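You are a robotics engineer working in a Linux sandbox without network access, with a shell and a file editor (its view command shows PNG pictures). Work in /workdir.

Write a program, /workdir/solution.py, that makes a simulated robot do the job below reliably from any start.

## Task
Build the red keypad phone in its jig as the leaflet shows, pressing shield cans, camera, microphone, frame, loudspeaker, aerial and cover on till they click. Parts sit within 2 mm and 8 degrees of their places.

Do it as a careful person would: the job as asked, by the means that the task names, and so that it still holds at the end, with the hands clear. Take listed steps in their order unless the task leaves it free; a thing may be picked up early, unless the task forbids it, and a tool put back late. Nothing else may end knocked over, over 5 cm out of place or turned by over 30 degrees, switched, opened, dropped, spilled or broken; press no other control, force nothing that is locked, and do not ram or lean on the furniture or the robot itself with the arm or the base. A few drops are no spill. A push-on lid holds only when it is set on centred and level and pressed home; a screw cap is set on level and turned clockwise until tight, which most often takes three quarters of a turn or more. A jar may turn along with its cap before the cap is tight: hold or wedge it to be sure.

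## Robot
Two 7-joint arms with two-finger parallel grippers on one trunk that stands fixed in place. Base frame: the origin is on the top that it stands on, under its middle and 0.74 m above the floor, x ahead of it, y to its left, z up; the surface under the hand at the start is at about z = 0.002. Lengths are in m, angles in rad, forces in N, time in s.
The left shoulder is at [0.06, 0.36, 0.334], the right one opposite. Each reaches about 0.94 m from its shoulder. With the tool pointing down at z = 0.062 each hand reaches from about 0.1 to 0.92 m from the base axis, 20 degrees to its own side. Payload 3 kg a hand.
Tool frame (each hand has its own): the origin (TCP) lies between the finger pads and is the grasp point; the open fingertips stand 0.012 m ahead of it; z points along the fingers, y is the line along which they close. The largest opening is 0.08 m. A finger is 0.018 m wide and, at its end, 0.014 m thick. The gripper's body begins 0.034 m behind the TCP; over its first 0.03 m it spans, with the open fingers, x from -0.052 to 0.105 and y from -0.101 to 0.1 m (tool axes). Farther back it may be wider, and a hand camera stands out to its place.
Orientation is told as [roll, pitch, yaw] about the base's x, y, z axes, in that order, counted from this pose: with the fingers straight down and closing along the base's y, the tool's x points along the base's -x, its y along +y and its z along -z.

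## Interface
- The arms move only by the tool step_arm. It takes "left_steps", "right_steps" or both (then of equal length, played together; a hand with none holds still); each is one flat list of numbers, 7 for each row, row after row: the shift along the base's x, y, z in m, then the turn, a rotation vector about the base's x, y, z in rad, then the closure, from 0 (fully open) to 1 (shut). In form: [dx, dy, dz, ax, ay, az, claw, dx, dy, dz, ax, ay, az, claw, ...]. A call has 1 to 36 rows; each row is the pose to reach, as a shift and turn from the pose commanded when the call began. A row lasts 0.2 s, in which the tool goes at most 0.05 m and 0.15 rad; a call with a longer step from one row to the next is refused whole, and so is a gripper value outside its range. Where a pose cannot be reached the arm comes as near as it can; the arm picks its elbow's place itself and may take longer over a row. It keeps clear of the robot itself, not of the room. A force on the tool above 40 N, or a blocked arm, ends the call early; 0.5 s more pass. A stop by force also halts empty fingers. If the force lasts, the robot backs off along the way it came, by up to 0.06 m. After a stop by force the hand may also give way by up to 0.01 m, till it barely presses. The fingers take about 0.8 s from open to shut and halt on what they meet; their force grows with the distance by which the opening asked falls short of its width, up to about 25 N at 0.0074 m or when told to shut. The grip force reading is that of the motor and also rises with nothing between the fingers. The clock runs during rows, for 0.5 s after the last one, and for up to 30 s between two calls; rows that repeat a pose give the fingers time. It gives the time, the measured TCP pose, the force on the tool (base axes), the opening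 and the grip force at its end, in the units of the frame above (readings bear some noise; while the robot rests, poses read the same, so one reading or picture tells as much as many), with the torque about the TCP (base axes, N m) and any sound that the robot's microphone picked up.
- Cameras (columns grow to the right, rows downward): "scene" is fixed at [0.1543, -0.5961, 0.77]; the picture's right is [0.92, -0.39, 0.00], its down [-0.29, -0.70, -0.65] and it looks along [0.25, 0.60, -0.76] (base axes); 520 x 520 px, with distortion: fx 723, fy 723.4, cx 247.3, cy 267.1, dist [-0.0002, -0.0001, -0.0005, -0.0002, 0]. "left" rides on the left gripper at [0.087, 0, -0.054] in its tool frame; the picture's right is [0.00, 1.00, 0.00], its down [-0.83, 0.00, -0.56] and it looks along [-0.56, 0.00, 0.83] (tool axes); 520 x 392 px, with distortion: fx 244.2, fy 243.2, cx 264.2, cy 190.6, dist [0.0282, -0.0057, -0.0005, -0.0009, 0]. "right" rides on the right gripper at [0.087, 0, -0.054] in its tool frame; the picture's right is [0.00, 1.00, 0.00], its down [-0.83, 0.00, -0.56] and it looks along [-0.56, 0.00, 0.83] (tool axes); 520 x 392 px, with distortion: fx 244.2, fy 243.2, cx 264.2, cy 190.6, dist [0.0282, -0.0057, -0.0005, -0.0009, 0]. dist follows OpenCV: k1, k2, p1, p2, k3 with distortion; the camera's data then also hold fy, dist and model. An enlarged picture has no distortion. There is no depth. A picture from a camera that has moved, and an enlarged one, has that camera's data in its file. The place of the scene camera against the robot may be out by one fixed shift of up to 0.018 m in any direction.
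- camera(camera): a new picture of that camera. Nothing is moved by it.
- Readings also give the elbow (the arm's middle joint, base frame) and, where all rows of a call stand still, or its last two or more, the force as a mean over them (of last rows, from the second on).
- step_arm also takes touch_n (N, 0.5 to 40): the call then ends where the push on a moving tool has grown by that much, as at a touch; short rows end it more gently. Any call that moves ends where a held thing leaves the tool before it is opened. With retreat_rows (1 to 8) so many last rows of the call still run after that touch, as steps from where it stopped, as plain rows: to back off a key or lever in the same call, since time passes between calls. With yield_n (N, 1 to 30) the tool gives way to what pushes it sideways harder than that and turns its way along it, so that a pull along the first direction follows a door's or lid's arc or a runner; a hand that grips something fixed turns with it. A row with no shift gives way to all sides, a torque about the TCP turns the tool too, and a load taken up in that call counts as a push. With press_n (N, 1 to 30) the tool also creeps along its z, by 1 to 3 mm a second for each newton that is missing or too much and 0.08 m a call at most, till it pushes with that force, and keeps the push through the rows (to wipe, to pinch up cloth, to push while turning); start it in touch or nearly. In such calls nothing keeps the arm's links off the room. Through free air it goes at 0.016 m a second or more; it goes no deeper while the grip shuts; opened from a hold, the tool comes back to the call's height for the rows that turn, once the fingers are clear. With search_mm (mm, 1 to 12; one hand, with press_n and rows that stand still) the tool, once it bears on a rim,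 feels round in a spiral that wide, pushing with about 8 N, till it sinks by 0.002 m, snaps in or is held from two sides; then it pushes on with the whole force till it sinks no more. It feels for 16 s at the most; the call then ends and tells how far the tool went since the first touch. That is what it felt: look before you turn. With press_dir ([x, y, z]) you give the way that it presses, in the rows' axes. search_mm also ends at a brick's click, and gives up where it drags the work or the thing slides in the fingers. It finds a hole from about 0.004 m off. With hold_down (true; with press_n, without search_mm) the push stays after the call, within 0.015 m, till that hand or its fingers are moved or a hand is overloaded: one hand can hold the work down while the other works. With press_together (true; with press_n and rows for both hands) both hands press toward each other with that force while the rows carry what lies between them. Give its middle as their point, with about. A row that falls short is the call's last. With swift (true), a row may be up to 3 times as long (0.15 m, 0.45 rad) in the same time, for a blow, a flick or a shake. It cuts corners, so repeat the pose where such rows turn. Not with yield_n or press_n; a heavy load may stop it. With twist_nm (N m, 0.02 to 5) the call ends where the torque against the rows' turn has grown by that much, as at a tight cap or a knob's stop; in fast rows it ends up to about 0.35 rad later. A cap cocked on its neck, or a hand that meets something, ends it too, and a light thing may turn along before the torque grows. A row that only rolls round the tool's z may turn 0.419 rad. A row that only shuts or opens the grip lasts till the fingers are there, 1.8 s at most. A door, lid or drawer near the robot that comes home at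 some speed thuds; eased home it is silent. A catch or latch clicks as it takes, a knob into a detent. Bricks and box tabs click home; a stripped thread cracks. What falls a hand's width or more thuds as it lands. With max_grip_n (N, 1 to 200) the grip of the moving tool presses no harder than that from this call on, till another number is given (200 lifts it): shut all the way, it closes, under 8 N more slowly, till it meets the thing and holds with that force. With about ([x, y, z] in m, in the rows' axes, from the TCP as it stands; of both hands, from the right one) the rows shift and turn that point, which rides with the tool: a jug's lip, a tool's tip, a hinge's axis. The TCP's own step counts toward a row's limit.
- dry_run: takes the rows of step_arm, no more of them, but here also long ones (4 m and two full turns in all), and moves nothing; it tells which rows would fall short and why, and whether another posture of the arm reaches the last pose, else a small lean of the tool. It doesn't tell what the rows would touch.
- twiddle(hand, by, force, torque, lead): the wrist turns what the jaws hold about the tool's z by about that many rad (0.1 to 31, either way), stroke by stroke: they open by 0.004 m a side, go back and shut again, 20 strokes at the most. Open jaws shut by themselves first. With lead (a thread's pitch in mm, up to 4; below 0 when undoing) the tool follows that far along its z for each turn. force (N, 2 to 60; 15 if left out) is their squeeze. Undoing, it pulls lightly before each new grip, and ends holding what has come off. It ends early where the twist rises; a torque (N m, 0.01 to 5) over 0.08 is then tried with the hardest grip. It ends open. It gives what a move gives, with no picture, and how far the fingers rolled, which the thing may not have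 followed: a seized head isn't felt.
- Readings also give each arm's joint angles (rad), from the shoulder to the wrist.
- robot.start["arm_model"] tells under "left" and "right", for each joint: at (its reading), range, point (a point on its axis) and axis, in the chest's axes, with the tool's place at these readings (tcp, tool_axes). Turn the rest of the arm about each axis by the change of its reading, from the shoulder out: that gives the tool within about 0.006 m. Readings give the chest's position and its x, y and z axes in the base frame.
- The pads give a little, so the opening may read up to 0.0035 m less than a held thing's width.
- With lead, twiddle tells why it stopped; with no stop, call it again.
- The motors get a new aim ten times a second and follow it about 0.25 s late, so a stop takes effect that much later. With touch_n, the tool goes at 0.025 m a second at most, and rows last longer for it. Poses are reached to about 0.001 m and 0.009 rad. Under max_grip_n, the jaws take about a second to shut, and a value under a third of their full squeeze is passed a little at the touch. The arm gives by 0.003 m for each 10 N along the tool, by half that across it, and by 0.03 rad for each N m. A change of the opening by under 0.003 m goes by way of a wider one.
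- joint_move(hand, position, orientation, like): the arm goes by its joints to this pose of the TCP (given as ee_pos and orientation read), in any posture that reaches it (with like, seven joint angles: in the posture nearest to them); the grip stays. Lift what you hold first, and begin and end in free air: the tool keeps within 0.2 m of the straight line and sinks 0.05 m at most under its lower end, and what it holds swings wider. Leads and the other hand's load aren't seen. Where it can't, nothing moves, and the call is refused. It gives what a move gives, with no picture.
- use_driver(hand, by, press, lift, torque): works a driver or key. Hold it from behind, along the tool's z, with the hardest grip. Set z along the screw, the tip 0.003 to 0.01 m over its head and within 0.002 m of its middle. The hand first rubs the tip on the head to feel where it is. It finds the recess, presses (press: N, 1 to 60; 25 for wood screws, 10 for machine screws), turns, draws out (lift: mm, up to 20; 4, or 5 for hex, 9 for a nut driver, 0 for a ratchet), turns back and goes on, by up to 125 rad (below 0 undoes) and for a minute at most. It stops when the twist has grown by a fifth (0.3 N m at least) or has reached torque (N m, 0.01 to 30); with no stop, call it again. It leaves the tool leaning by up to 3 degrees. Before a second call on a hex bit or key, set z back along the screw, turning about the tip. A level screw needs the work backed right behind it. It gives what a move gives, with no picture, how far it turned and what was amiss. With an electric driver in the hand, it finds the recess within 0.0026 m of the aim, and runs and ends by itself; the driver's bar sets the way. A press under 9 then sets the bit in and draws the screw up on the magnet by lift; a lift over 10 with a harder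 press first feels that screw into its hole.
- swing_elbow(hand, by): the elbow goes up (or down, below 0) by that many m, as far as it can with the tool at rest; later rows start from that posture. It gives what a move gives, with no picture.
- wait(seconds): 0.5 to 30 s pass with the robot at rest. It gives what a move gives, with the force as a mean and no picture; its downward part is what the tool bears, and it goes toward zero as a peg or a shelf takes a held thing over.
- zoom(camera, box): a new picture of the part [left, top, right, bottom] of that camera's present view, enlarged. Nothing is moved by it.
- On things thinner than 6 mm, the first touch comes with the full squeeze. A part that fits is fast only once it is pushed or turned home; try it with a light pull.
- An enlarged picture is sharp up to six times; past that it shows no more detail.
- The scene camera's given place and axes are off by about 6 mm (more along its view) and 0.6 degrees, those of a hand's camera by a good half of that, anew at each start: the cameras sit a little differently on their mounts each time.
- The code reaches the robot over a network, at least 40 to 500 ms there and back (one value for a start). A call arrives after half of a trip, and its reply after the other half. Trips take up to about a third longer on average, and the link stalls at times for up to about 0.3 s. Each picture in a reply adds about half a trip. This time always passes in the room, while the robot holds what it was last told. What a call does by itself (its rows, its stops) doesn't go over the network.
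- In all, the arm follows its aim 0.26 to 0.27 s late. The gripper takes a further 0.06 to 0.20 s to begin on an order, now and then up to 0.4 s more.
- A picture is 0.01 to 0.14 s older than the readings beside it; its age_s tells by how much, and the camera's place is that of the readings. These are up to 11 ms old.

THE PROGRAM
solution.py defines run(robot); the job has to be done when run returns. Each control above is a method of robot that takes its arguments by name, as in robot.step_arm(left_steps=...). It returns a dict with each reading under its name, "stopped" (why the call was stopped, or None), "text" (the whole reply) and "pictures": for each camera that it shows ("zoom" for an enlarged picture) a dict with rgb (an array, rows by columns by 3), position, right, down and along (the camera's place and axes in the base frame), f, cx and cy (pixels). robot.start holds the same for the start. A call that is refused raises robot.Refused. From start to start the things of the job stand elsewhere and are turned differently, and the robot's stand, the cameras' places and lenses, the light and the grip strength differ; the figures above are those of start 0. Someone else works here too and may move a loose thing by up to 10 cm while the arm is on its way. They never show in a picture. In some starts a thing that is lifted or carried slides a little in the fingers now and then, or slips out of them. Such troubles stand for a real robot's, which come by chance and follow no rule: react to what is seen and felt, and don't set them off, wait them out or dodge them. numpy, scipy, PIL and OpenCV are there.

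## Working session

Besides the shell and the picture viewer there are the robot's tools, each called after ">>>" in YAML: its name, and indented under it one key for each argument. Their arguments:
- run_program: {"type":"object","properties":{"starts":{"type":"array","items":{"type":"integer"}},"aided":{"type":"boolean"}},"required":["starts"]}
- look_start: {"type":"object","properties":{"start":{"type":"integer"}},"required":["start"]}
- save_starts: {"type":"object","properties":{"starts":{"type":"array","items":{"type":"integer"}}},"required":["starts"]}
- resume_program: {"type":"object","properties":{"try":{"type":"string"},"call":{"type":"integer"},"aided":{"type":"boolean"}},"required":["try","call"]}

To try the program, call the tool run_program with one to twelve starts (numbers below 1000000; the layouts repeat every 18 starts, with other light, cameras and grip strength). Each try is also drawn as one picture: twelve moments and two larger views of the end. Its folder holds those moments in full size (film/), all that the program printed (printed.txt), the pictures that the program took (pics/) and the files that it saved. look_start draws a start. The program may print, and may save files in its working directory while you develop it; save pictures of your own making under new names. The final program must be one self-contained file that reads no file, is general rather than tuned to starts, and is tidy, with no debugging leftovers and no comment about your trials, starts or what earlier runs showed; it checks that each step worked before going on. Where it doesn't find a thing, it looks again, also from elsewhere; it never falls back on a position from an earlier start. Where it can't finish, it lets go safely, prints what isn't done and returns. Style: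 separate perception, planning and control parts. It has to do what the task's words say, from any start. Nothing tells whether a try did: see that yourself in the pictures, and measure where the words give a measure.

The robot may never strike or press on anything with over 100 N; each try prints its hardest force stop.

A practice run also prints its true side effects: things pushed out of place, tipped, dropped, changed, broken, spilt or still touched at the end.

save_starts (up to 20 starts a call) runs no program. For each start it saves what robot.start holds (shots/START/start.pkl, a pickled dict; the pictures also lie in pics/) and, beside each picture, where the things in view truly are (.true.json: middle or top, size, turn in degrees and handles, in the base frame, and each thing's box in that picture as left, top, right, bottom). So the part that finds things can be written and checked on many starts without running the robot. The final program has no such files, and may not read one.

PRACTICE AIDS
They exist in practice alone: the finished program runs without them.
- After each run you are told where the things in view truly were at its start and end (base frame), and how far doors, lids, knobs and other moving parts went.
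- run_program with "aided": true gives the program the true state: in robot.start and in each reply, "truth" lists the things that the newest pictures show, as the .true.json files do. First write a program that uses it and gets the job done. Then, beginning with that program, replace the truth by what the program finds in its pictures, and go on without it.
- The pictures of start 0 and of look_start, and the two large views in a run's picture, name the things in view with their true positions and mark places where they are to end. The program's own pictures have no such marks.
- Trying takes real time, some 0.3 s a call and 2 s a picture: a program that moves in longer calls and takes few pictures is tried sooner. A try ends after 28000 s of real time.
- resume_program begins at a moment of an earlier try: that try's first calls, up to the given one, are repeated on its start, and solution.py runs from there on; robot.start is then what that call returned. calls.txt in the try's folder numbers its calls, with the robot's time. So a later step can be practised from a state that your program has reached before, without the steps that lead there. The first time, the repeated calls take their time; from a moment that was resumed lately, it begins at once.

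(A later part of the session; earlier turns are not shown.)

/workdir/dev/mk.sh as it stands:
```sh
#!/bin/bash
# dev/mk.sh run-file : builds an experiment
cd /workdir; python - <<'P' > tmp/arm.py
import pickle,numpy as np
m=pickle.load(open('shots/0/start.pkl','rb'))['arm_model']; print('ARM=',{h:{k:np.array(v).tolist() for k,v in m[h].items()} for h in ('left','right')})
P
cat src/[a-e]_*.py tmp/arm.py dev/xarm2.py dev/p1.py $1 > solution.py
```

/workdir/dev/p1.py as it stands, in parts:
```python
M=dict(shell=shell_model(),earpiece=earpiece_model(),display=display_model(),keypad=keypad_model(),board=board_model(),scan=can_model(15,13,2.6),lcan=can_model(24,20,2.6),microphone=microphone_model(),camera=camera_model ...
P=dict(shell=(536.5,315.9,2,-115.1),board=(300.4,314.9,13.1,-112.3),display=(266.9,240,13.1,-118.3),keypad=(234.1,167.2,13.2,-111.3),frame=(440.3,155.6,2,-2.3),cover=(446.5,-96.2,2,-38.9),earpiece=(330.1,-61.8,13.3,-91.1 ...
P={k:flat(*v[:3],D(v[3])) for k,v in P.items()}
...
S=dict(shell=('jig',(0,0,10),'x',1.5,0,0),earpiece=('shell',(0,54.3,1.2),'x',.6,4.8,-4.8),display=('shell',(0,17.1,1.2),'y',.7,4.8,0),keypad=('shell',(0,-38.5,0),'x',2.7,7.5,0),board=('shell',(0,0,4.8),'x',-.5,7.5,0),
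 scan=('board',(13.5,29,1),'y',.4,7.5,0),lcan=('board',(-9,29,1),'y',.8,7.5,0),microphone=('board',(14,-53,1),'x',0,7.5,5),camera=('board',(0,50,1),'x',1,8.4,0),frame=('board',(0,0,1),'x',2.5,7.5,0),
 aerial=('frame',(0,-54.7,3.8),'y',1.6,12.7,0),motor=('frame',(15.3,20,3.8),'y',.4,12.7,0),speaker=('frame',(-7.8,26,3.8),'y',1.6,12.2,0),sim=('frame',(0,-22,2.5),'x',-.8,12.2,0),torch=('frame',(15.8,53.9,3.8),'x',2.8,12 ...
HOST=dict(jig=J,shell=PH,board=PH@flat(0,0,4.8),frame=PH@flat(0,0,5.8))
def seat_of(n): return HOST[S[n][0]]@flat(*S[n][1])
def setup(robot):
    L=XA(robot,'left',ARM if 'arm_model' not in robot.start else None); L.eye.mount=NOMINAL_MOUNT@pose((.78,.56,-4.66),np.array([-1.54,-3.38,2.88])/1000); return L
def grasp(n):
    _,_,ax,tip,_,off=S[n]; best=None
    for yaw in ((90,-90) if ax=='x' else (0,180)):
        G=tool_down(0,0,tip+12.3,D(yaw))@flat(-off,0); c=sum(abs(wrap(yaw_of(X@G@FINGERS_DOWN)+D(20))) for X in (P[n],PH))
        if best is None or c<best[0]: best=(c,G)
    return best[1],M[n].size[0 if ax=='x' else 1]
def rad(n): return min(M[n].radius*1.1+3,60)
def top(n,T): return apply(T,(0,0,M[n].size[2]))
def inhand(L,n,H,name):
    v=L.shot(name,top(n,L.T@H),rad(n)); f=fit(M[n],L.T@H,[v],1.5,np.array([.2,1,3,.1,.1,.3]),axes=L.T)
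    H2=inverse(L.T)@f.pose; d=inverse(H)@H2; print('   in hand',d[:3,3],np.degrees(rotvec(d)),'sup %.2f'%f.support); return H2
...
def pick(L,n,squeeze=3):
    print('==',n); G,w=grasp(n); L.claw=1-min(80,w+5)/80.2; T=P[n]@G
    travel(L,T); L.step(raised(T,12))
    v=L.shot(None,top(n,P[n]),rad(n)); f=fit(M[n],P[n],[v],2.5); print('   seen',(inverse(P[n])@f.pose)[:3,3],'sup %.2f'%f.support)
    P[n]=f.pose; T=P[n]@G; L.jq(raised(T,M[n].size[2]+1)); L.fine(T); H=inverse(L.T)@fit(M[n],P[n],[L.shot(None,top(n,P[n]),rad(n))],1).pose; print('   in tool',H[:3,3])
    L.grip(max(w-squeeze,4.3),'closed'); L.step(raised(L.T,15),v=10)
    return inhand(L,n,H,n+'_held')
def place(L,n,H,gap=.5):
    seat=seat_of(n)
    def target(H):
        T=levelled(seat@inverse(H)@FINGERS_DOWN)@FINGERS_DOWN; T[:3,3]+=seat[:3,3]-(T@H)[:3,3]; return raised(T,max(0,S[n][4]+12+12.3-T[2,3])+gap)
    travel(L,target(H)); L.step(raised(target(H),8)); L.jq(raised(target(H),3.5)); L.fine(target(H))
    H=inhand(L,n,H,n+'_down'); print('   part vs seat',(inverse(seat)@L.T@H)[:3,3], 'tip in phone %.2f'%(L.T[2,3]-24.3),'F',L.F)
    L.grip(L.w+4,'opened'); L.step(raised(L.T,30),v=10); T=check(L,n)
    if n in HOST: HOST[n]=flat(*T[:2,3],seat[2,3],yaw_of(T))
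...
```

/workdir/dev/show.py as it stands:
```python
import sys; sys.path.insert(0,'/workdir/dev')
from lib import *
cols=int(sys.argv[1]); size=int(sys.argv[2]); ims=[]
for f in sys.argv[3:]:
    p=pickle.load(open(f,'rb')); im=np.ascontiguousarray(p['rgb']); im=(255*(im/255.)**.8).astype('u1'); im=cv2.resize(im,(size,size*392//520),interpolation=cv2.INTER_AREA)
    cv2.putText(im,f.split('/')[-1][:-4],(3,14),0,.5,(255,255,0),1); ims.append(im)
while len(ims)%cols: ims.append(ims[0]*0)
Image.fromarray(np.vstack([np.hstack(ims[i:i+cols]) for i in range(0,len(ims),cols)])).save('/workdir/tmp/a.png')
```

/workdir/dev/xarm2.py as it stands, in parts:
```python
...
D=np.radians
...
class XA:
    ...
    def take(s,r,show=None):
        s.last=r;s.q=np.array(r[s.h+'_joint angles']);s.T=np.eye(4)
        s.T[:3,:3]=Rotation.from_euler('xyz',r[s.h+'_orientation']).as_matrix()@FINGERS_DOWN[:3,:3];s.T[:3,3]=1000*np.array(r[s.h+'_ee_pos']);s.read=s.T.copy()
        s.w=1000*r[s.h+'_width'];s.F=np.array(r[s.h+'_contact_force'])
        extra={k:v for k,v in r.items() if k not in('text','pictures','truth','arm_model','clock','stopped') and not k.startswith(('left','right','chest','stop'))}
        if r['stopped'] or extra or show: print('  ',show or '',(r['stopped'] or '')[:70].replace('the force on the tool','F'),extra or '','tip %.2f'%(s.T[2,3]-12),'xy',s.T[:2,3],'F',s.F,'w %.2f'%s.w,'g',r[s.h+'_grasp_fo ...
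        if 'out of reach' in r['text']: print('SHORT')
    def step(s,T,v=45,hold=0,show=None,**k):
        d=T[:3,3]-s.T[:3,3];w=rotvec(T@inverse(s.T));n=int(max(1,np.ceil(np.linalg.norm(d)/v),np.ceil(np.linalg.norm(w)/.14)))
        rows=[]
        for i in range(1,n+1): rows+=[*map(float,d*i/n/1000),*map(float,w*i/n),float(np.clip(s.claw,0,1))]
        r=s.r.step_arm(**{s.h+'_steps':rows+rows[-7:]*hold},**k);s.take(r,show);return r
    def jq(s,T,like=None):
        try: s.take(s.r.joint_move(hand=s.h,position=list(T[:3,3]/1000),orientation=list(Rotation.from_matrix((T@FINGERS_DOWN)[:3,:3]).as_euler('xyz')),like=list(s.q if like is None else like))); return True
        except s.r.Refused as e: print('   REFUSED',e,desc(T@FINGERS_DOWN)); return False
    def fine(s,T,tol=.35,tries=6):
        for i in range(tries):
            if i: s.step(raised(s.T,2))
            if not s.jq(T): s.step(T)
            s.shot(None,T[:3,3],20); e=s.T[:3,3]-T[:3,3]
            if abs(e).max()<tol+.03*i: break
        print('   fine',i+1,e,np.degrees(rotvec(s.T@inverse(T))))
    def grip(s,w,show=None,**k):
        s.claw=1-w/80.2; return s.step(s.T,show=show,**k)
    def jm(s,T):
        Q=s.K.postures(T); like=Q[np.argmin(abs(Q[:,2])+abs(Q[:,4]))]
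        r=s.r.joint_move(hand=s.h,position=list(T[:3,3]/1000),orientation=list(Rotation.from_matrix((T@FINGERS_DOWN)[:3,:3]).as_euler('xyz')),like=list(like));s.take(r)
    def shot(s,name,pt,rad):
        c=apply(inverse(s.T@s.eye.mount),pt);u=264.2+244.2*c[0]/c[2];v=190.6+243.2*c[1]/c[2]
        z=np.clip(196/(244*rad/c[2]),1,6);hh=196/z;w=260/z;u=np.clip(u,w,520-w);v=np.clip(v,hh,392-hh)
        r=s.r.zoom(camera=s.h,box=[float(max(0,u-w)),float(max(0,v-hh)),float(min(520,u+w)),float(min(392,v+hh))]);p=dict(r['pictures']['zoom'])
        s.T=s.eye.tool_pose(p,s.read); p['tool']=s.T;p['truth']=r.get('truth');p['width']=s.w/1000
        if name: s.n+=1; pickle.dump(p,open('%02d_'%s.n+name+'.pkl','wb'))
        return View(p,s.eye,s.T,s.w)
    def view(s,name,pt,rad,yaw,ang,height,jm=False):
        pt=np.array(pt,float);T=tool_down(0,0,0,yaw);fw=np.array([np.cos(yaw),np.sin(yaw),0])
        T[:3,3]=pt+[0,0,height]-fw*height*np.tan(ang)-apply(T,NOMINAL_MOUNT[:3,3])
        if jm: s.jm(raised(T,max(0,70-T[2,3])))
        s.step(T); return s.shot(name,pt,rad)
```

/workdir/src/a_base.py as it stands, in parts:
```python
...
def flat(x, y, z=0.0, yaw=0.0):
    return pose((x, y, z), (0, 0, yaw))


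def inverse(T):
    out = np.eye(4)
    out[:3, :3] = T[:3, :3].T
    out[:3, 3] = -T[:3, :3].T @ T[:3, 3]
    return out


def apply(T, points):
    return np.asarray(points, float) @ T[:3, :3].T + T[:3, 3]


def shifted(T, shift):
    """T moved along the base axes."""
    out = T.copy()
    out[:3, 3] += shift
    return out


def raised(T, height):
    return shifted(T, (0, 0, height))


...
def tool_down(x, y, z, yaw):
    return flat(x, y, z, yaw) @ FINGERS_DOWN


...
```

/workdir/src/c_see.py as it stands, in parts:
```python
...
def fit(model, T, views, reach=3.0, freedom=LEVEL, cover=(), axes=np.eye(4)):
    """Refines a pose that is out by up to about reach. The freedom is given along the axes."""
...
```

>>> resume_program:
  try: "runs/019_start0"
  call: 395
  aided: true

```text
start 0: the program ran to its end; ended at 385 s after 59 calls; force stops 5, the hardest at 40 N; side effects: none; picture: runs/020_start0/film.png
truly, at the start (base frame, m): front shell middle [0.536, 0.316, 0.006], turned -115.0 degrees; keypad middle [0.234, 0.167, 0.015], turned -111.0 degrees; display middle [0.267, 0.24, 0.015], turned -118.0 degrees; earpiece middle [0.33, -0.062, 0.015], turned -91.0 degrees; circuit board middle [0.3, 0.315, 0.015], turned -112.0 degrees; vibration motor middle [0.282, -0.153, 0.015], turned -91.0 degrees; earphone jack middle [0.281, -0.197, 0.016], turned -91.0 degrees; torch module middle [0.236, -0.058, 0.016], turned -91.0 degrees; sim card middle [0.233, -0.184, 0.013], turned -91.0 degrees; phone battery middle [0.421, -0.309, 0.006], turned 176.0 degrees; large shield can middle [0.353, -0.278, 0.003], turned -134.0 degrees; small shield can middle [0.328, -0.156, 0.012], turned -91.0 degrees; phone camera middle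 [0.327, -0.198, 0.016], turned -91.0 degrees; microphone middle [0.284, -0.057, 0.014], turned -91.0 degrees; inner frame middle [0.44, 0.156, 0.005], turned -2.0 degrees; round loudspeaker middle [0.283, -0.103, 0.016], turned -91.0 degrees
truly, at the end (base frame, m): front shell middle [0.315, 0.02, 0.016], turned -90.0 degrees; circuit board middle [0.315, 0.02, 0.019], turned -90.0 degrees; vibration motor middle [0.282, -0.153, 0.015], turned -91.0 degrees; earphone jack middle [0.281, -0.197, 0.016], turned -91.0 degrees; torch module middle [0.236, -0.058, 0.016], turned -91.0 degrees; sim card middle [0.233, -0.184, 0.013], turned -91.0 degrees; phone battery middle [0.421, -0.309, 0.006], turned 176.0 degrees; phone camera middle [0.365, 0.02, 0.021], turned -88.0 degrees; inner frame middle [0.315, 0.02, 0.022], turned -90.0 degrees; round loudspeaker middle [0.283, -0.103, 0.016], turned -91.0 degrees; aerial middle [0.261, 0.02, 0.024], turned -90.0 degrees; back cover middle [0.447, -0.096, 0.008], turned -39.0 degrees; small parts mat middle [0.283, -0.127, 0.008], turned -91.0 degrees; leaflet middle [0.63, -0.014, 0.135], turned -87.0 degrees; ribbed parts mat middle [0.267, 0.24, 0.008], turned -114.0 degrees; pillar middle [0.395, -0.445, 0.086], turned -90.0 degrees
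7  2.9] tip over nominal top 0.40
   press aerial (0, 0) 6 heard None F [-1.   1.   6.6] tip over nominal top 0.40
    stopped in row 4 (left hand): F passed its limit a {'heard': 'pop'} tip 26.40 xy [260.8  19.4] F [ 0.  -0.4  1.1] w 0.10 g 0.1
   press aerial (0, 0) 10 heard pop F [ 0.  -0.4  1.1] tip over nominal top 0.10
    stopped in row 7 (left hand): F passed its limit a  tip 26.40 xy [260.9  19.2] F [-0.9  1.3  1. ] w 0.10 g 0.0
   press aerial (0, 0) 15 heard None F [-0.9  1.3  1. ] tip over nominal top 0.10
   RESULT frame [0.06 0.62 0.17] [-0.29 -0.27  0.11] sup 0.74
     {'heard': 'snap'} tip 22.40 xy [313.8  19.7] F [-1.4  1.4  2.2] w 0.00 g 20.1
   press frame (0, -1) 5 heard snap F [-1.4  1.4  2.2] tip over nominal top 0.30
   press frame (0, -1) 10 heard None F [-2.6  2.6 11.8] tip over nominal top 0.10
   press frame (0, -1) 20 heard None F [-5.1  5.5 20.9] tip over nominal top -0.10
   RESULT frame [-0.28  0.72  0.27] [-0.05 -0.3   0.17] sup 0.74
   press aerial (0, 0) 4 heard None F [-0.6  1.4  5.2] tip over nominal top 0.30
    stopped in row 9 (left hand): F passed its limit a {'heard': 'pop'} tip 26.40 xy [260.6  19.9] F [-0.4 -0.7  3.7] w 0.60 g 0.0
   press aerial (0, 0) 10 heard pop F [-0.4 -0.7  3.7] tip over nominal top 0.10
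    stopped in row 2 (left hand): F passed its limit a  tip 26.40 xy [260.5  19.9] F [-0.4  0.1 -0.2] w 0.10 g 0.0
   press aerial (0, 0) 20 heard None F [-0.4  0.1 -0.2] tip over nominal top 0.10
   RESULT frame [-0.29  0.54  0.23] [-0.3  -0.36 -0.12] sup 0.73
     {'heard': 'snap'} tip 22.20 xy [313.6  19.3] F [-0.6  2.   6. ] w 0.30 g 13.1
   press frame (0, -1) 5 heard snap F [-0.6  2.   6. ] tip over nominal top 0.10
   press frame (0, -1) 10 heard None F [-2.7  2.8 12.6] tip over nominal top 0.00
   RESULT frame [-0.27  0.67 -0.16] [-0.02 -0.26 -0.16] sup 0.75
   press frame (0, 58) 4 heard None F [-1.1  1.4  5.5] tip over nominal top 0.20
   press frame (0, 58) 10 heard None F [-2.5  2.9 11.4] tip over nominal top 0.00
    stopped in row 3 (left hand): F passed its limit a  tip 25.00 xy [373.2  18.9] F [-0.7 -1.1  3. ] w 0.40 g 0.6
   press frame (0, 58) 20 heard None F [-0.7 -1.1  3. ] tip over nominal top 0.10
   RESULT frame [-0.55  0.45  0.18] [-0.05 -0.28  0.12] sup 0.74
   press frame (0, -1) 5 heard None F [-1.2  2.1  5.7] tip over nominal top 0.00
   press frame (0, -1) 10 heard None F [-1.5  2.1  9.1] tip over nominal top -0.10
   RESULT frame [-0.12  0.94 -0.17] [-0.01 -0.34 -0.15] sup 0.74
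```

```bash
cd /workdir && head -5 runs/020_start0/printed.txt; cat > tmp/r.py <<'E'
def push(L,n,depths,at=(0,0),z=None,yaw=0,claw=1,v=.5):
    seat=seat_of(n); L.claw=claw; c=apply(seat,(*at,M[n].size[2] if z is None else z)); T=tool_down(c[0],c[1],c[2]+12.3,yaw)
    L.step(raised(T,20)); L.jq(raised(T,3)); z0=L.T[2,3]-T[2,3]
    for d in depths:
        r=L.step(raised(L.T,-d),v=v,hold=2); z0-=d; print('   push',n,at,'cmd %.1f'%z0,'heard',r.get('heard'),'F',L.F,'tip over nominal top %.2f'%(L.T[2,3]-T[2,3]))
    r=L.step(raised(L.T,20),v=10); return r
def run(robot):
    L=setup(robot)
    HOST['shell']=flat(315.3,19.8,12,D(-90)); HOST['board']=flat(314.7,19.48,17,D(-90.3)); HOST['frame']=flat(315.05,19.61,18.1,D(-90))
    push(L,'aerial',[1]*9,claw=.94)
    push(L,'frame',[1]*7,(0,-1),3.8,claw=.94)
    push(L,'aerial',[4,1,1,1],claw=1)
    push(L,'frame',[5],(0,-1),3.8,claw=.94)
E
dev/mk.sh tmp/r.py
```

```text
     {'3.79 times; it has an f, cx and cy of its own': ''} tip 84.80 xy [258.3 -46. ] F [-0.8  0.1  0.4] w 80.20 g 0.0
     {'heard': 'snap'} tip 26.70 xy [260.4  19.5] F [-1.3  0.7  2.9] w 0.10 g 19.9
   press aerial (0, 0) 3 heard snap F [-1.3  0.7  2.9] tip over nominal top 0.40
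   press aerial (0, 0) 6 heard None F [-1.   1.   6.6] tip over nominal top 0.40
    stopped in row 4 (left hand): F passed its limit a {'heard': 'pop'} tip 26.40 xy [260.8  19.4] F [ 0.  -0.4  1.1] w 0.10 g 0.1
```

>>> resume_program:
  try: "runs/019_start0"
  call: 395
  aided: true

```text
start 0: the program ran to its end; ended at 355 s after 33 calls; force stops 3, the hardest at 40 N; side effects: none; picture: runs/021_start0/film.png
truly, at the start (base frame, m): front shell middle [0.536, 0.316, 0.006], turned -115.0 degrees; keypad middle [0.234, 0.167, 0.015], turned -111.0 degrees; display middle [0.267, 0.24, 0.015], turned -118.0 degrees; earpiece middle [0.33, -0.062, 0.015], turned -91.0 degrees; circuit board middle [0.3, 0.315, 0.015], turned -112.0 degrees; vibration motor middle [0.282, -0.153, 0.015], turned -91.0 degrees; earphone jack middle [0.281, -0.197, 0.016], turned -91.0 degrees; torch module middle [0.236, -0.058, 0.016], turned -91.0 degrees; sim card middle [0.233, -0.184, 0.013], turned -91.0 degrees; phone battery middle [0.421, -0.309, 0.006], turned 176.0 degrees; large shield can middle [0.353, -0.278, 0.003], turned -134.0 degrees; small shield can middle [0.328, -0.156, 0.012], turned -91.0 degrees; phone camera middle [0.327, -0.198, 0.016], turned -91.0 degrees; microphone middle [0.284, -0.057, 0.014], turned -91.0 degrees; inner frame middle [0.44, 0.156, 0.005], turned -2.0 degrees; round loudspeaker middle [0.283, -0.103, 0.016], turned -91.0 degrees
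truly, at the end (base frame, m): front shell middle [0.315, 0.02, 0.016], turned -90.0 degrees; circuit board middle [0.315, 0.019, 0.019], turned -90.0 degrees; vibration motor middle [0.282, -0.153, 0.015], turned -91.0 degrees; earphone jack middle [0.281, -0.197, 0.016], turned -91.0 degrees; torch module middle [0.236, -0.058, 0.016], turned -91.0 degrees; sim card middle [0.233, -0.184, 0.013], turned -91.0 degrees; phone battery middle [0.421, -0.309, 0.006], turned 176.0 degrees; phone camera middle [0.365, 0.019, 0.021], turned -88.0 degrees; inner frame middle [0.315, 0.02, 0.022], turned -90.0 degrees; round loudspeaker middle [0.283, -0.103, 0.016], turned -91.0 degrees; aerial middle [0.261, 0.02, 0.024], turned -90.0 degrees; back cover middle [0.447, -0.096, 0.008], turned -39.0 degrees; small parts mat middle [0.283, -0.127, 0.008], turned -91.0 degrees; ribbed parts mat middle [0.267, 0.24, 0.008], turned -114.0 degrees; pillar middle [0.395, -0.445, 0.086], turned -90.0 degrees; gooseneck light middle [0.335, -0.454, 0.048], turned -90.0 degrees
   push aerial (0, 0) cmd 1.6 heard None F [-0.5  1.2  0.1] tip over nominal top 2.00
     {'heard': 'snap'} tip 27.00 xy [260.4  19.7] F [-0.7 -0.9 -0.1] w 4.20 g 0.1
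   push aerial (0, 0) cmd 0.6 heard snap F [-0.7 -0.9 -0.1] tip over nominal top 0.70
   push aerial (0, 0) cmd -0.4 heard None F [ 0.2 -0.6 -0.1] tip over nominal top 0.70
   push aerial (0, 0) cmd -1.4 heard None F [-0.9  0.8  2.3] tip over nominal top 0.40
   push aerial (0, 0) cmd -2.4 heard None F [-2.  -0.8  5.6] tip over nominal top 0.30
    stopped in row 4 (left hand): F passed its limit a {'heard': 'pop'} tip 26.50 xy [260.6  20.2] F [ 0.3 -0.5  0.3] w 4.20 g 0.2
   push aerial (0, 0) cmd -3.4 heard pop F [ 0.3 -0.5  0.3] tip over nominal top 0.20
   push aerial (0, 0) cmd -4.4 heard None F [-0.9 -0.4  2.7] tip over nominal top 0.10
   push aerial (0, 0) cmd -5.4 heard None F [-1.   0.1  3.1] tip over nominal top 0.10
    stopped in row 4 (left hand): F passed its limit a  tip 26.50 xy [260.6  20.3] F [-0.6  0.2 -0.2] w 4.20 g 0.2
   push aerial (0, 0) cmd -6.4 heard None F [-0.6  0.2 -0.2] tip over nominal top 0.20
   push frame (0, -1) cmd 2.1 heard None F [-1.1 -0.4  0.4] tip over nominal top 1.30
   push frame (0, -1) cmd 1.1 heard None F [-0.4 -0.6  0. ] tip over nominal top 0.30
     {'heard': 'snap'} tip 22.20 xy [313.  20.] F [-0.4  1.1  2.9] w 4.20 g 0.1
   push frame (0, -1) cmd 0.1 heard snap F [-0.4  1.1  2.9] tip over nominal top 0.10
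   push frame (0, -1) cmd -0.9 heard None F [0.3 0.1 2.8] tip over nominal top 0.10
   push frame (0, -1) cmd -1.9 heard None F [-0.5  2.1  6.1] tip over nominal top 0.00
   push frame (0, -1) cmd -2.9 heard None F [-4.8  3.2 10.7] tip over nominal top -0.10
   push frame (0, -1) cmd -3.9 heard None F [-4.   3.3  9.5] tip over nominal top -0.10
   push aerial (0, 0) cmd -0.9 heard None F [-2.1 -0.8  3.1] tip over nominal top 0.50
   push aerial (0, 0) cmd -1.9 heard None F [-2.3 -1.1  5.4] tip over nominal top 0.40
     {'heard': 'pop'} tip 26.30 xy [260.3  19.6] F [-3.1  0.4 10.5] w 0.00 g 19.7
   push aerial (0, 0) cmd -2.9 heard pop F [-3.1  0.4 10.5] tip over nominal top 0.00
    stopped in row 3 (left hand): F passed its limit a  tip 26.80 xy [260.8  19.2] F [0.2 0.5 1.3] w 0.30 g 0.3
   push aerial (0, 0) cmd -3.9 heard None F [0.2 0.5 1.3] tip over nominal top 0.50
     {'heard': 'snap'} tip 22.20 xy [313.1  19.6] F [-1.3  1.9  5.6] w 4.10 g 0.5
   push frame (0, -1) cmd -2.4 heard snap F [-1.3  1.9  5.6] tip over nominal top 0.10
```

```bash
cd /workdir
grep -n "" runs/019_start0/calls.txt | sed -n 455,490p | tr '\n' ';'; cat > tmp/r.py <<'E'
def ramp(L,w0,w1,n):
    rows=[]
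    for w in np.linspace(w0,w1,n+1)[1:]: rows+=[0,0,0,0,0,0,float(1-w/80.2)]
    t=L.last['clock']; r=L.r.step_arm(left_steps=rows); L.claw=1-w1/80.2; L.take(r); print('   ramp',L.w,r['left_grasp_force'],'t %.1f'%(r['clock']-t))
def trial(L,n,ax,tip,sq,rows,off=0):
    print('==',n,ax,tip,sq,rows); S[n]=(*S[n][:2],ax,tip,S[n][4],off); G,w=grasp(n); L.claw=1-(w+4)/80.2; T=P[n]@G
    L.step(raised(L.T,max(0,45-L.T[2,3]))); L.step(raised(T,45-T[2,3])); L.step(raised(T,12))
    f=fit(M[n],P[n],[L.shot(None,top(n,P[n]),rad(n))],2.5)
    if f.score<.4: print('LOST',f.support,f.likeness); return False
    P[n]=f.pose; T=P[n]@G; L.jq(raised(T,M[n].size[2]+4)); L.fine(T); H=inverse(L.T)@fit(M[n],P[n],[L.shot(None,top(n,P[n]),rad(n))],1).pose; print('   in tool',H[:3,3])
    ramp(L,w+4,w-sq,rows); L.step(raised(L.T,10),v=10); H=inhand(L,n,H,'%s_%s_%.1f_%.1f_%d'%(n,ax,tip,sq,rows))
    L.fine(shifted(L.T,P[n][:3,3]+[0,0,.4]-(L.T@H)[:3,3])); L.grip(w+4); return True
def run(robot):
    L=setup(robot)
    for a in [('x',-3,2,12),('x',-3,2,1),('y',-3,2,12),('y',-2,2,12),('y',-1.2,2,12),('x',-2,2,12),('x',-1.2,1.5,12),('x',-1.2,3,12),('x',-.5,1.5,12)]:
        if not trial(L,'sim',*a): break
    for a in [('x',0,2,12,5),('x',-1,2,12,5),('x',0,2,12,0),('x',-1,2,12,0),('x',0,2,1,0),('x',-1,2,1,0),('x',-1,2,1,5)]:
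        if not trial(L,'microphone',*a): break
E
dev/mk.sh tmp/r.py
```

```text
455:455 353.4 s step_arm;456:456 354.2 s step_arm;457:457 355.0 s joint_move;458:458 355.8 s joint_move;459:459 355.9 s zoom;460:460 355.9 s zoom;461:461 357.0 s step_arm;462:462 358.1 s step_arm;463:463 359.5 s step_arm;464:464 359.5 s zoom;465:465 360.6 s step_arm;466:466 360.7 s zoom;467:467 362.3 s step_arm;468:468 363.2 s joint_move;469:469 365.6 s step_arm;470:470 366.6 s step_arm;471:471 367.9 s step_arm;472:472 367.9 s zoom;473:473 369.1 s step_arm;474:474 369.2 s zoom;475:475 370.6 s step_arm;476:476 373.6 s step_arm;477:477 374.4 s step_arm;478:478 374.5 s zoom;479:479 375.4 s joint_move;480:480 376.2 s joint_move;481:481 376.2 s zoom;482:482 376.3 s zoom;483:483 377.4 s step_arm;484:484 378.3 s step_arm;485:485 378.4 s zoom;486:486 379.2 s step_arm;487:487 380.9 s step_arm;488:488 381.7 s step_arm;489:489 382.6 s joint_move;490:490 383.4 s joint_move;
```

>>> resume_program:
  try: "runs/017_start0"
  call: 181
  aided: true

```text
start 0: the program ran to its end; ended at 351 s after 313 calls; force stops 0; side effects: kp sim is still touched; picture: runs/022_start0/film.png
truly, at the start (base frame, m): front shell middle [0.536, 0.316, 0.006], turned -115.0 degrees; keypad middle [0.234, 0.167, 0.015], turned -111.0 degrees; display middle [0.267, 0.24, 0.015], turned -118.0 degrees; earpiece middle [0.33, -0.062, 0.015], turned -91.0 degrees; circuit board middle [0.3, 0.315, 0.015], turned -112.0 degrees; vibration motor middle [0.282, -0.153, 0.015], turned -91.0 degrees; earphone jack middle [0.281, -0.197, 0.016], turned -91.0 degrees; torch module middle [0.236, -0.058, 0.016], turned -91.0 degrees; sim card middle [0.233, -0.184, 0.013], turned -91.0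 degrees; phone battery middle [0.421, -0.309, 0.006], turned 176.0 degrees; large shield can middle [0.353, -0.278, 0.003], turned -134.0 degrees; small shield can middle [0.328, -0.156, 0.012], turned -91.0 degrees; phone camera middle [0.327, -0.198, 0.016], turned -91.0 degrees; microphone middle [0.284, -0.057, 0.014], turned -91.0 degrees; inner frame middle [0.44, 0.156, 0.005], turned -2.0 degrees; round loudspeaker middle [0.283, -0.103, 0.016], turned -91.0 degrees
truly, at the end (base frame, m): front shell middle [0.315, 0.02, 0.016], turned -90.0 degrees; circuit board middle [0.315, 0.02, 0.019], turned -90.0 degrees; vibration motor middle [0.282, -0.153, 0.015], turned -91.0 degrees; earphone jack middle [0.281, -0.197, 0.016], turned -91.0 degrees; torch module middle [0.236, -0.058, 0.016], turned -91.0 degrees; sim card middle [0.29, -0.057, 0.017], turned 0.0 degrees; phone battery middle [0.421, -0.309, 0.006], turned 176.0 degrees; large shield can middle [0.353, -0.278, 0.003], turned -134.0 degrees; small shield can middle [0.344, 0.006, 0.02], turned -90.0 degrees; phone camera middle [0.327, -0.198, 0.016], turned -91.0 degrees; microphone middle [0.285, -0.058, 0.014], turned -90.0 degrees; inner frame middle [0.44, 0.156, 0.005], turned -2.0 degrees; round loudspeaker middle [0.283, -0.103, 0.016], turned -91.0 degrees; aerial middle [0.235, -0.12, 0.015], turned -91.0 degrees; back cover middle [0.447, -0.096, 0.008], turned -39.0 degrees; small parts mat middle [0.283, -0.127, 0.008], turned -91.0 degrees
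14] sup 0.66
   fine 2 [ 0.34 -0.11 -0.09] [-0.01  0.03  0.03]
== sim y -3 2 12
   fine 3 [-0.05 -0.1   0.39] [-0.04 -0.17 -0.  ]
   in tool [-0.22 -0.01  9.69]
   ramp 24.299999999999997 5.1 t 4.5
   in hand [-0.    0.28  0.92] [-0.   -0.63 -1.64] sup 0.72
   fine 1 [ 0.05 -0.06 -0.17] [-0.03  0.01 -0.07]
== sim y -2 2 12
   fine 4 [ 0.05 -0.27 -0.21] [-0.06 -0.18  0.06]
   in tool [ 0.7  -0.2  10.09]
   ramp 24.299999999999997 5.6 t 4.0
   in hand [ 0.03  0.33 -0.08] [-0.63  0.5  -0.47] sup 0.68
   fine 2 [-0.22  0.18  0.14] [-0.06  0.01  0.05]
== sim y -1.2 2 12
   fine 3 [ 0.17  0.14 -0.18] [ 0.13  0.29 -0.05]
   in tool [ 0.29 -0.18 10.92]
   ramp 24.5 5.5 t 4.4
   in hand [0.03 0.3  0.55] [ 0.93  0.61 -0.71] sup 0.67
   fine 1 [0.28 0.07 0.21] [-0.02 -0.04 -0.03]
== sim x -2 2 12
LOST 0.40575062471023843 0.18154127895832062
== microphone x 0 2 12
   fine 6 [-0.39  0.3   0.46] [-0.15 -0.01 -0.12]
   in tool [ 4.72 -0.05 12.76]
   ramp 24.0 24.4 t 3.2
   in hand [ 0.23 -0.01 -1.31] [-1.56  0.74 -0.18] sup 0.22
   fine 1 [ 0.09  0.35 -0.19] [ 0.04 -0.01  0.08]
== microphone x -1 2 12
   fine 6 [ 0.21 -0.4   1.41] [-0.13 -0.03 -0.08]
   in tool [ 4.75  0.09 12.71]
   ramp 24.0 23.9 t 3.2
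   in hand [-0.59  0.02 -0.08] [ 0.33 -0.59 -1.28] sup 0.31
   fine 1 [-0.26  0.08  0.05] [0.01 0.03 0.04]
== microphone x 0 2 12
   fine 6 [-0.07 -0.23  0.63] [-0.11 -0.06 -0.07]
   in tool [ 0.68  0.88 12.93]
   ramp 24.0 24.5 t 3.1
   in hand [-0.11  0.   -0.05] [-0.63 -0.13 -0.47] sup 0.19
   fine 1 [-0.08 -0.15 -0.21] [0.02 0.02 0.01]
== microphone x -1 2 12
   fine 6 [ 0.52 -0.55  1.31] [-0.14 -0.06 -0.16]
   in tool [ 0.81  0.41 12.61]
   ramp 24.0 24.9 t 3.4
   in hand [ 0.04 -0.   -0.01] [ 0.01  0.13 -0.12] sup 0.19
   fine 1 [ 0.31 -0.07 -0.32] [ 0.   -0.01  0.  ]
== microphone x 0 2 1
   fine 1 [ 0.15 -0.23  0.07] [-0.16 -0.04  0.18]
   in tool [ 1.03  1.43 12.37]
   ramp 24.0 24.5 t 1.0
   in hand [-0.42  0.01 -0.07] [ 0.12 -0.31 -0.51] sup 0.19
   fine 4 [ 0.13 -0.32  0.35] [ 0.02 -0.   -0.  ]
== microphone x -1 2 1
   fine 6 [-0.12  0.12  0.8 ] [ 0.15 -0.12 -0.25]
   in tool [ 1.11  0.6  12.1 ]
   ramp 24.0 23.9 t 1.0
   in hand [-0.14  0.    0.02] [ 0.37  0.1  -0.34] sup 0.20
   fine 3 [ 0.41 -0.02 -0.07] [0.01 0.01 0.01]
== microphone x -1 2 1
   fine 6 [-0.09 -0.19  0.66] [-0.19  0.1  -0.03]
   in tool [ 4.6   0.17 11.97]
   ramp 24.0 25.1 t 1.0
   in hand [ 0.15  0.   -0.47] [-1.1   0.26  1.55] sup 0.29
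   fine 1 [-0.12  0.06 -0.19] [-0.02  0.04 -0.02]
```

```bash
cd /workdir && grep -v fine runs/022_start0/printed.txt | head -70; python dev/show.py 6 300 runs/022_start0/*.pkl
```

```text
     {'6.02 times; it has an f, cx and cy of its own': ''} tip 66.40 xy [343.1 -58.5] F [-0.5  0.5 -0.5] w 80.10 g 0.1
== sim x -3 2 12
   in tool [-0.41  0.04  9.56]
   ramp 14.3 4.6 t 4.5
   in hand [-0.17  0.01  0.16] [-0.11  2.33  0.18] sup 0.77
== sim x -3 2 1
   in tool [-0.01  0.61  9.69]
   ramp 14.4 4.4 t 1.1
   in hand [0.38 0.03 0.79] [ 1.18 -2.45  0.14] sup 0.66
== sim y -3 2 12
   in tool [-0.22 -0.01  9.69]
   ramp 24.299999999999997 5.1 t 4.5
   in hand [-0.    0.28  0.92] [-0.   -0.63 -1.64] sup 0.72
== sim y -2 2 12
   in tool [ 0.7  -0.2  10.09]
   ramp 24.299999999999997 5.6 t 4.0
   in hand [ 0.03  0.33 -0.08] [-0.63  0.5  -0.47] sup 0.68
== sim y -1.2 2 12
   in tool [ 0.29 -0.18 10.92]
   ramp 24.5 5.5 t 4.4
   in hand [0.03 0.3  0.55] [ 0.93  0.61 -0.71] sup 0.67
== sim x -2 2 12
LOST 0.40575062471023843 0.18154127895832062
== microphone x 0 2 12
   in tool [ 4.72 -0.05 12.76]
   ramp 24.0 24.4 t 3.2
   in hand [ 0.23 -0.01 -1.31] [-1.56  0.74 -0.18] sup 0.22
== microphone x -1 2 12
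   in tool [ 4.75  0.09 12.71]
   ramp 24.0 23.9 t 3.2
   in hand [-0.59  0.02 -0.08] [ 0.33 -0.59 -1.28] sup 0.31
== microphone x 0 2 12
   in tool [ 0.68  0.88 12.93]
   ramp 24.0 24.5 t 3.1
   in hand [-0.11  0.   -0.05] [-0.63 -0.13 -0.47] sup 0.19
== microphone x -1 2 12
   in tool [ 0.81  0.41 12.61]
   ramp 24.0 24.9 t 3.4
   in hand [ 0.04 -0.   -0.01] [ 0.01  0.13 -0.12] sup 0.19
== microphone x 0 2 1
   in tool [ 1.03  1.43 12.37]
   ramp 24.0 24.5 t 1.0
   in hand [-0.42  0.01 -0.07] [ 0.12 -0.31 -0.51] sup 0.19
== microphone x -1 2 1
   in tool [ 1.11  0.6  12.1 ]
   ramp 24.0 23.9 t 1.0
   in hand [-0.14  0.    0.02] [ 0.37  0.1  -0.34] sup 0.20
== microphone x -1 2 1
   in tool [ 4.6   0.17 11.97]
   ramp 24.0 25.1 t 1.0
   in hand [ 0.15  0.   -0.47] [-1.1   0.26  1.55] sup 0.29
```

View /workdir/tmp/a.png

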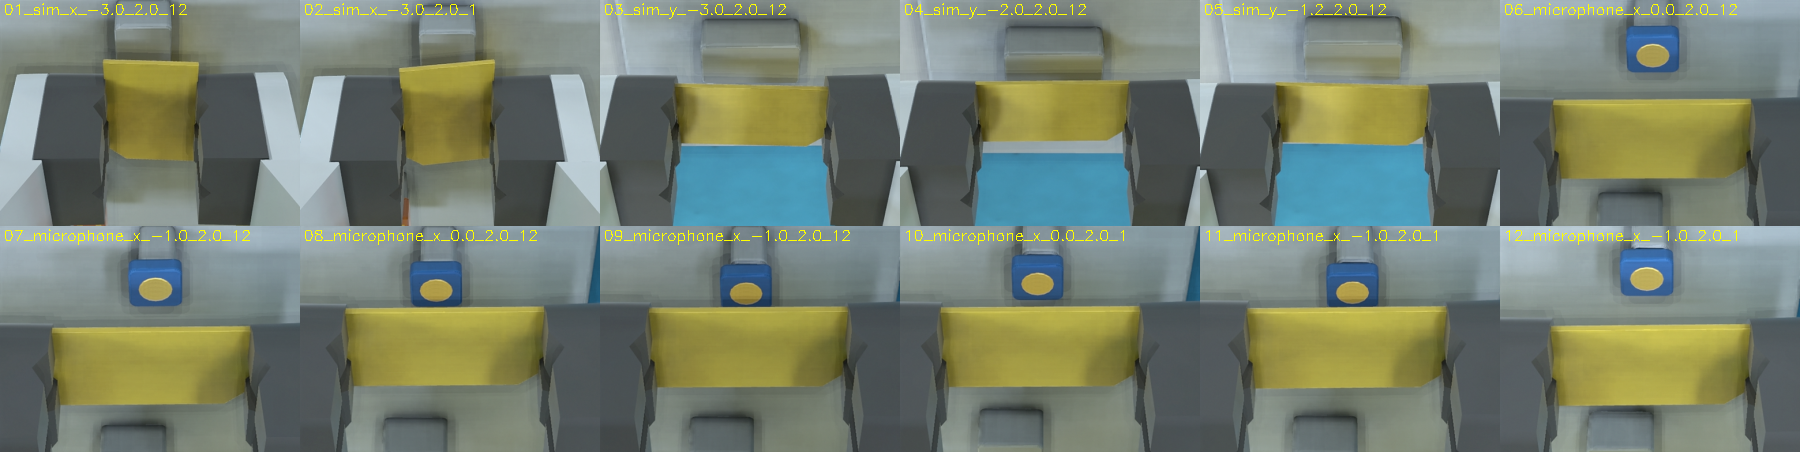

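```bash
cd /workdir
cat dev/m1.py; ls runs/006_start0/*.pkl | tr '\n' ' '
```

```text
import sys; sys.path.insert(0,'dev')
from m0 import *
def refine(m,T,vs,n='',minshow=.13):
    out={}
    for v in vs:
        t=Trace(m,T,v,1.5); o,w=t.nearest(.5)
        P=m.points[t.index]; N=m.normals[t.index]; A=t.jacobian[:,:3]@T[:3,:3]*t.pixel_size
        for i in set(m.owners[t.index]):
            p=m.patches[i]; k=(m.owners[t.index]==i)
            foot=(abs(P[k,2]-(p.foot if p.foot is not None else -99))<1e-6)
            out.setdefault(i,[]).append(np.c_[A[k,0],A[k,1],A[k,0]*N[k,0],A[k,1]*N[k,1],A[k,2]*~foot,A[k,2]*foot,o[k]*t.pixel_size,w[k]])
    for i,r in sorted(out.items()):
        r=np.vstack(r); A,b,w0=r[:,:6],r[:,6],r[:,7]; x=np.zeros(6)
        for _ in range(12):
            w=w0/(1+((b-A@x)/.12)**2); x=np.linalg.solve(A.T*w@A+.05*np.eye(6),A.T*w@b)
        p=m.patches[i]; c=(p.outline.max(0)+p.outline.min(0))/2; s=np.ptp(p.outline,axis=0)
        fp=apply(T,m.face_points[m.face_owners==i]); cs=[np.exp(v.sample(v.project(fp[v.sees(fp)])[None])[0])-20 for v in vs if len(fp) and v.sees(fp).any()]
        col=np.median(np.vstack(cs),0).astype(int) if cs else ''
        print('  %2d c(%.2f %.2f) size %.2f %.2f z %.2f foot %s q %.2f'%(i,*(c+x[:2]),*(s+2*x[2:4]),(p.lip or p.z)+x[4],'-' if p.foot is None else '%.2f'%(p.foot+x[5]),w.mean()),col,'*' if abs(x).max()>.2 else '')
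if __name__=='__main__':
  Z={'jig':2,'shell':2,'frame':2,'cover':2,'scan':11.2,'lcan':None,'battery':None}
  for n in sys.argv[1:] or G:
    m,T,vs=get(n); f=fit(m,T,vs,2,FREE if n in('lcan','battery') else UPRIGHT); T=f.pose; z=Z.get(n,13.2)
    print(n,desc(T),'(z shift %.2f to add to all heights)'%(T[2,3]-(z or T[2,3]))); refine(m,T,vs)
runs/006_start0/aerial_0_0.pkl runs/006_start0/aerial_1_0.pkl runs/006_start0/aerial_2_0.pkl runs/006_start0/battery_0_0.pkl runs/006_start0/board_0_0.pkl runs/006_start0/board_0_1.pkl runs/006_start0/board_0_2.pkl runs/006_start0/board_1_0.pkl runs/006_start0/board_1_1.pkl runs/006_start0/board_1_2.pkl runs/006_start0/board_2_0.pkl runs/006_start0/board_2_1.pkl runs/006_start0/board_2_2.pkl runs/006_start0/board_3_0.pkl runs/006_start0/board_3_1.pkl runs/006_start0/board_3_2.pkl runs/006_start0/camera_0_0.pkl runs/006_start0/camera_1_0.pkl runs/006_start0/camera_2_0.pkl runs/006_start0/cover_0_0.pkl runs/006_start0/cover_1_0.pkl runs/006_start0/cover_2_0.pkl runs/006_start0/display_0_0.pkl runs/006_start0/display_1_0.pkl runs/006_start0/display_2_0.pkl runs/006_start0/earpiece_0_0.pkl runs/006_start0/earpiece_1_0.pkl runs/006_start0/earpiece_2_0.pkl runs/006_start0/frame_0_0.pkl runs/006_start0/frame_0_1.pkl runs/006_start0/frame_0_2.pkl runs/006_start0/frame_1_0.pkl runs/006_start0/frame_1_1.pkl runs/006_start0/frame_1_2.pkl runs/006_start0/frame_2_0.pkl runs/006_start0/frame_2_1.pkl runs/006_start0/frame_2_2.pkl runs/006_start0/frame_3_0.pkl runs/006_start0/frame_3_1.pkl runs/006_start0/frame_3_2.pkl runs/006_start0/jack_0_0.pkl runs/006_start0/jack_1_0.pkl runs/006_start0/jack_2_0.pkl runs/006_start0/jig_0_0.pkl runs/006_start0/jig_0_1.pkl runs/006_start0/jig_1_0.pkl runs/006_start0/jig_1_1.pkl runs/006_start0/jig_2_0.pkl runs/006_start0/jig_2_1.pkl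 runs/006_start0/jig_3_0.pkl runs/006_start0/jig_3_1.pkl runs/006_start0/keypad_0_0.pkl runs/006_start0/keypad_1_0.pkl runs/006_start0/keypad_2_0.pkl runs/006_start0/lcan_0_0.pkl runs/006_start0/lcan_1_0.pkl runs/006_start0/lcan_2_0.pkl runs/006_start0/microphone_0_0.pkl runs/006_start0/microphone_1_0.pkl runs/006_start0/microphone_2_0.pkl runs/006_start0/motor_0_0.pkl runs/006_start0/motor_1_0.pkl runs/006_start0/motor_2_0.pkl runs/006_start0/ped_0_0.pkl runs/006_start0/ped_1_0.pkl runs/006_start0/ped_2_0.pkl runs/006_start0/scan_0_0.pkl runs/006_start0/scan_1_0.pkl runs/006_start0/scan_2_0.pkl runs/006_start0/shell_0_0.pkl runs/006_start0/shell_0_1.pkl runs/006_start0/shell_0_2.pkl runs/006_start0/shell_1_0.pkl runs/006_start0/shell_1_1.pkl runs/006_start0/shell_1_2.pkl runs/006_start0/shell_2_0.pkl runs/006_start0/shell_2_1.pkl runs/006_start0/shell_2_2.pkl runs/006_start0/shell_3_0.pkl runs/006_start0/shell_3_1.pkl runs/006_start0/shell_3_2.pkl runs/006_start0/sim_0_0.pkl runs/006_start0/sim_1_0.pkl runs/006_start0/sim_2_0.pkl runs/006_start0/speaker_0_0.pkl runs/006_start0/speaker_1_0.pkl runs/006_start0/speaker_2_0.pkl runs/006_start0/torch_0_0.pkl runs/006_start0/torch_1_0.pkl runs/006_start0/torch_2_0.pkl 
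```

```bash
cd /workdir && cat >> dev/p1.py <<'E'
def ramp(L,w0,w1,n):
    rows=[]
    for w in np.linspace(w0,w1,n+1)[1:]: rows+=[0,0,0,0,0,0,float(1-w/80.2)]
    t=L.last['clock']; r=L.r.step_arm(left_steps=rows); L.claw=1-w1/80.2; L.take(r); print('   ramp',L.w,r['left_grasp_force'],'t %.1f'%(r['clock']-t))
def push(L,n,depths,at=(0,0),z=None,yaw=0,claw=.94,v=.5,stop=True):
    seat=seat_of(n); L.claw=claw; c=apply(seat,(*at,M[n].size[2] if z is None else z)); T=tool_down(c[0],c[1],c[2]+12.3,yaw)
    L.step(raised(T,20)); L.jq(raised(T,3)); z0=L.T[2,3]-T[2,3]
    for d in depths:
        r=L.step(raised(L.T,-d),v=v,hold=2); z0-=d; print('   push',n,at,'cmd %.1f'%z0,'heard',r.get('heard'),'F',L.F,'tip over nominal top %.2f'%(L.T[2,3]-T[2,3]))
        if stop and r.get('heard'): break
    r=L.step(raised(L.T,20),v=10); return r
E
sed -i 's/L.grip(max(w-squeeze,4.3),.closed.);/ramp(L,w+5,max(w-squeeze,4.3),8);/' dev/p1.py
cat > tmp/r.py <<'E'
def run(robot):
    L=setup(robot)
    HOST['shell']=flat(315.3,19.8,12,D(-90)); HOST['board']=flat(314.7,19.48,17,D(-90.3)); HOST['frame']=F=flat(315.05,19.61,18.1,D(-90))
    L.claw=0
    for yaw in (-180,-90,0,90):
        for y in (-42,0,42):
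            L.view('frame_%d_%d'%(yaw,y),apply(F,(0,y,4)),29,D(yaw),D(15),105,jm=y==-42)
    L.jm(tool_down(300,0,100,0))
    S['sim']=('frame',(0,-22,2.5),'y',-1.2,12.2,0)
    place(L,'sim',pick(L,'sim',2))
E
dev/mk.sh tmp/r.py
```

```text
(no output)
```

>>> resume_program:
  try: "runs/019_start0"
  call: 371
  aided: true

```text
start 0: the program ran to its end; ended at 347 s after 53 calls; force stops 0; side effects: none; picture: runs/023_start0/film.png
truly, at the start (base frame, m): front shell middle [0.536, 0.316, 0.006], turned -115.0 degrees; keypad middle [0.234, 0.167, 0.015], turned -111.0 degrees; display middle [0.267, 0.24, 0.015], turned -118.0 degrees; earpiece middle [0.33, -0.062, 0.015], turned -91.0 degrees; circuit board middle [0.3, 0.315, 0.015], turned -112.0 degrees; vibration motor middle [0.282, -0.153, 0.015], turned -91.0 degrees; earphone jack middle [0.281, -0.197, 0.016], turned -91.0 degrees; torch module middle [0.236, -0.058, 0.016], turned -91.0 degrees; sim card middle [0.233, -0.184, 0.013], turned -91.0 degrees; phone battery middle [0.421, -0.309, 0.006], turned 176.0 degrees; large shield can middle [0.353, -0.278, 0.003], turned -134.0 degrees; small shield can middle [0.328, -0.156, 0.012], turned -91.0 degrees; phone camera middle [0.327, -0.198, 0.016], turned -91.0 degrees; microphone middle [0.284, -0.057, 0.014], turned -91.0 degrees; inner frame middle [0.44, 0.156, 0.005], turned -2.0 degrees; round loudspeaker middle [0.283, -0.103, 0.016], turned -91.0 degrees
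truly, at the end (base frame, m): front shell middle [0.315, 0.02, 0.016], turned -90.0 degrees; circuit board middle [0.315, 0.02, 0.019], turned -90.0 degrees; vibration motor middle [0.282, -0.153, 0.015], turned -91.0 degrees; earphone jack middle [0.281, -0.197, 0.016], turned -91.0 degrees; torch module middle [0.236, -0.058, 0.016], turned -91.0 degrees; sim card middle [0.293, 0.02, 0.021], turned -89.0 degrees; phone battery middle [0.421, -0.309, 0.006], turned 176.0 degrees; phone camera middle [0.365, 0.02, 0.021], turned -88.0 degrees; inner frame middle [0.315, 0.02, 0.022], turned -90.0 degrees; round loudspeaker middle [0.283, -0.103, 0.016], turned -91.0 degrees; aerial middle [0.235, -0.12, 0.015], turned -91.0 degrees; back cover middle [0.447, -0.096, 0.008], turned -39.0 degrees; small parts mat middle [0.283, -0.127, 0.008], turned -91.0 degrees; pillar middle [0.395, -0.445, 0.086], turned -90.0 degrees; ribbed parts mat middle [0.267, 0.24, 0.008], turned -114.0 degrees; gooseneck light middle [0.335, -0.454, 0.048], turned -90.0 degrees
     {'1.85 times; it has an f, cx and cy of its own': ''} tip 126.40 xy [370.4  19.1] F [-0.7  0.1  0.3] w 79.60 g 0.2
== sim
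   seen [ 0.35  0.   -0.  ] sup 0.76
   fine 1 [-0.03  0.06 -0.04] [-0.19 -0.03  0.1 ]
   in tool [ 0.21 -0.07 11.05]
   ramp 24.5 5.9 t 3.0
   in hand [0.02 0.26 0.44] [ 0.92  0.61 -1.03] sup 0.68
   fine 1 [ 0.04 -0.09  0.05] [ 0.2   0.15 -0.14]
   in hand [ 0.01 -0.01 -0.01] [ 0.59 -0.47  0.69] sup 0.68
   part vs seat [-0.03  0.02  5.83] tip in phone 12.75 F [-0.3 -0.6  0.3]
   opened   tip 25.00 xy [292.9  19.4] F [-0.3  0.4 -0.5] w 28.30 g 0.0
   RESULT sim [ 0.14 -0.35  0.28] [-0.36 -0.22  0.99] sup 0.82
```

```bash
cd /workdir && python dev/show.py 4 400 runs/023_start0/*.pkl
```

```text
(no output)
```

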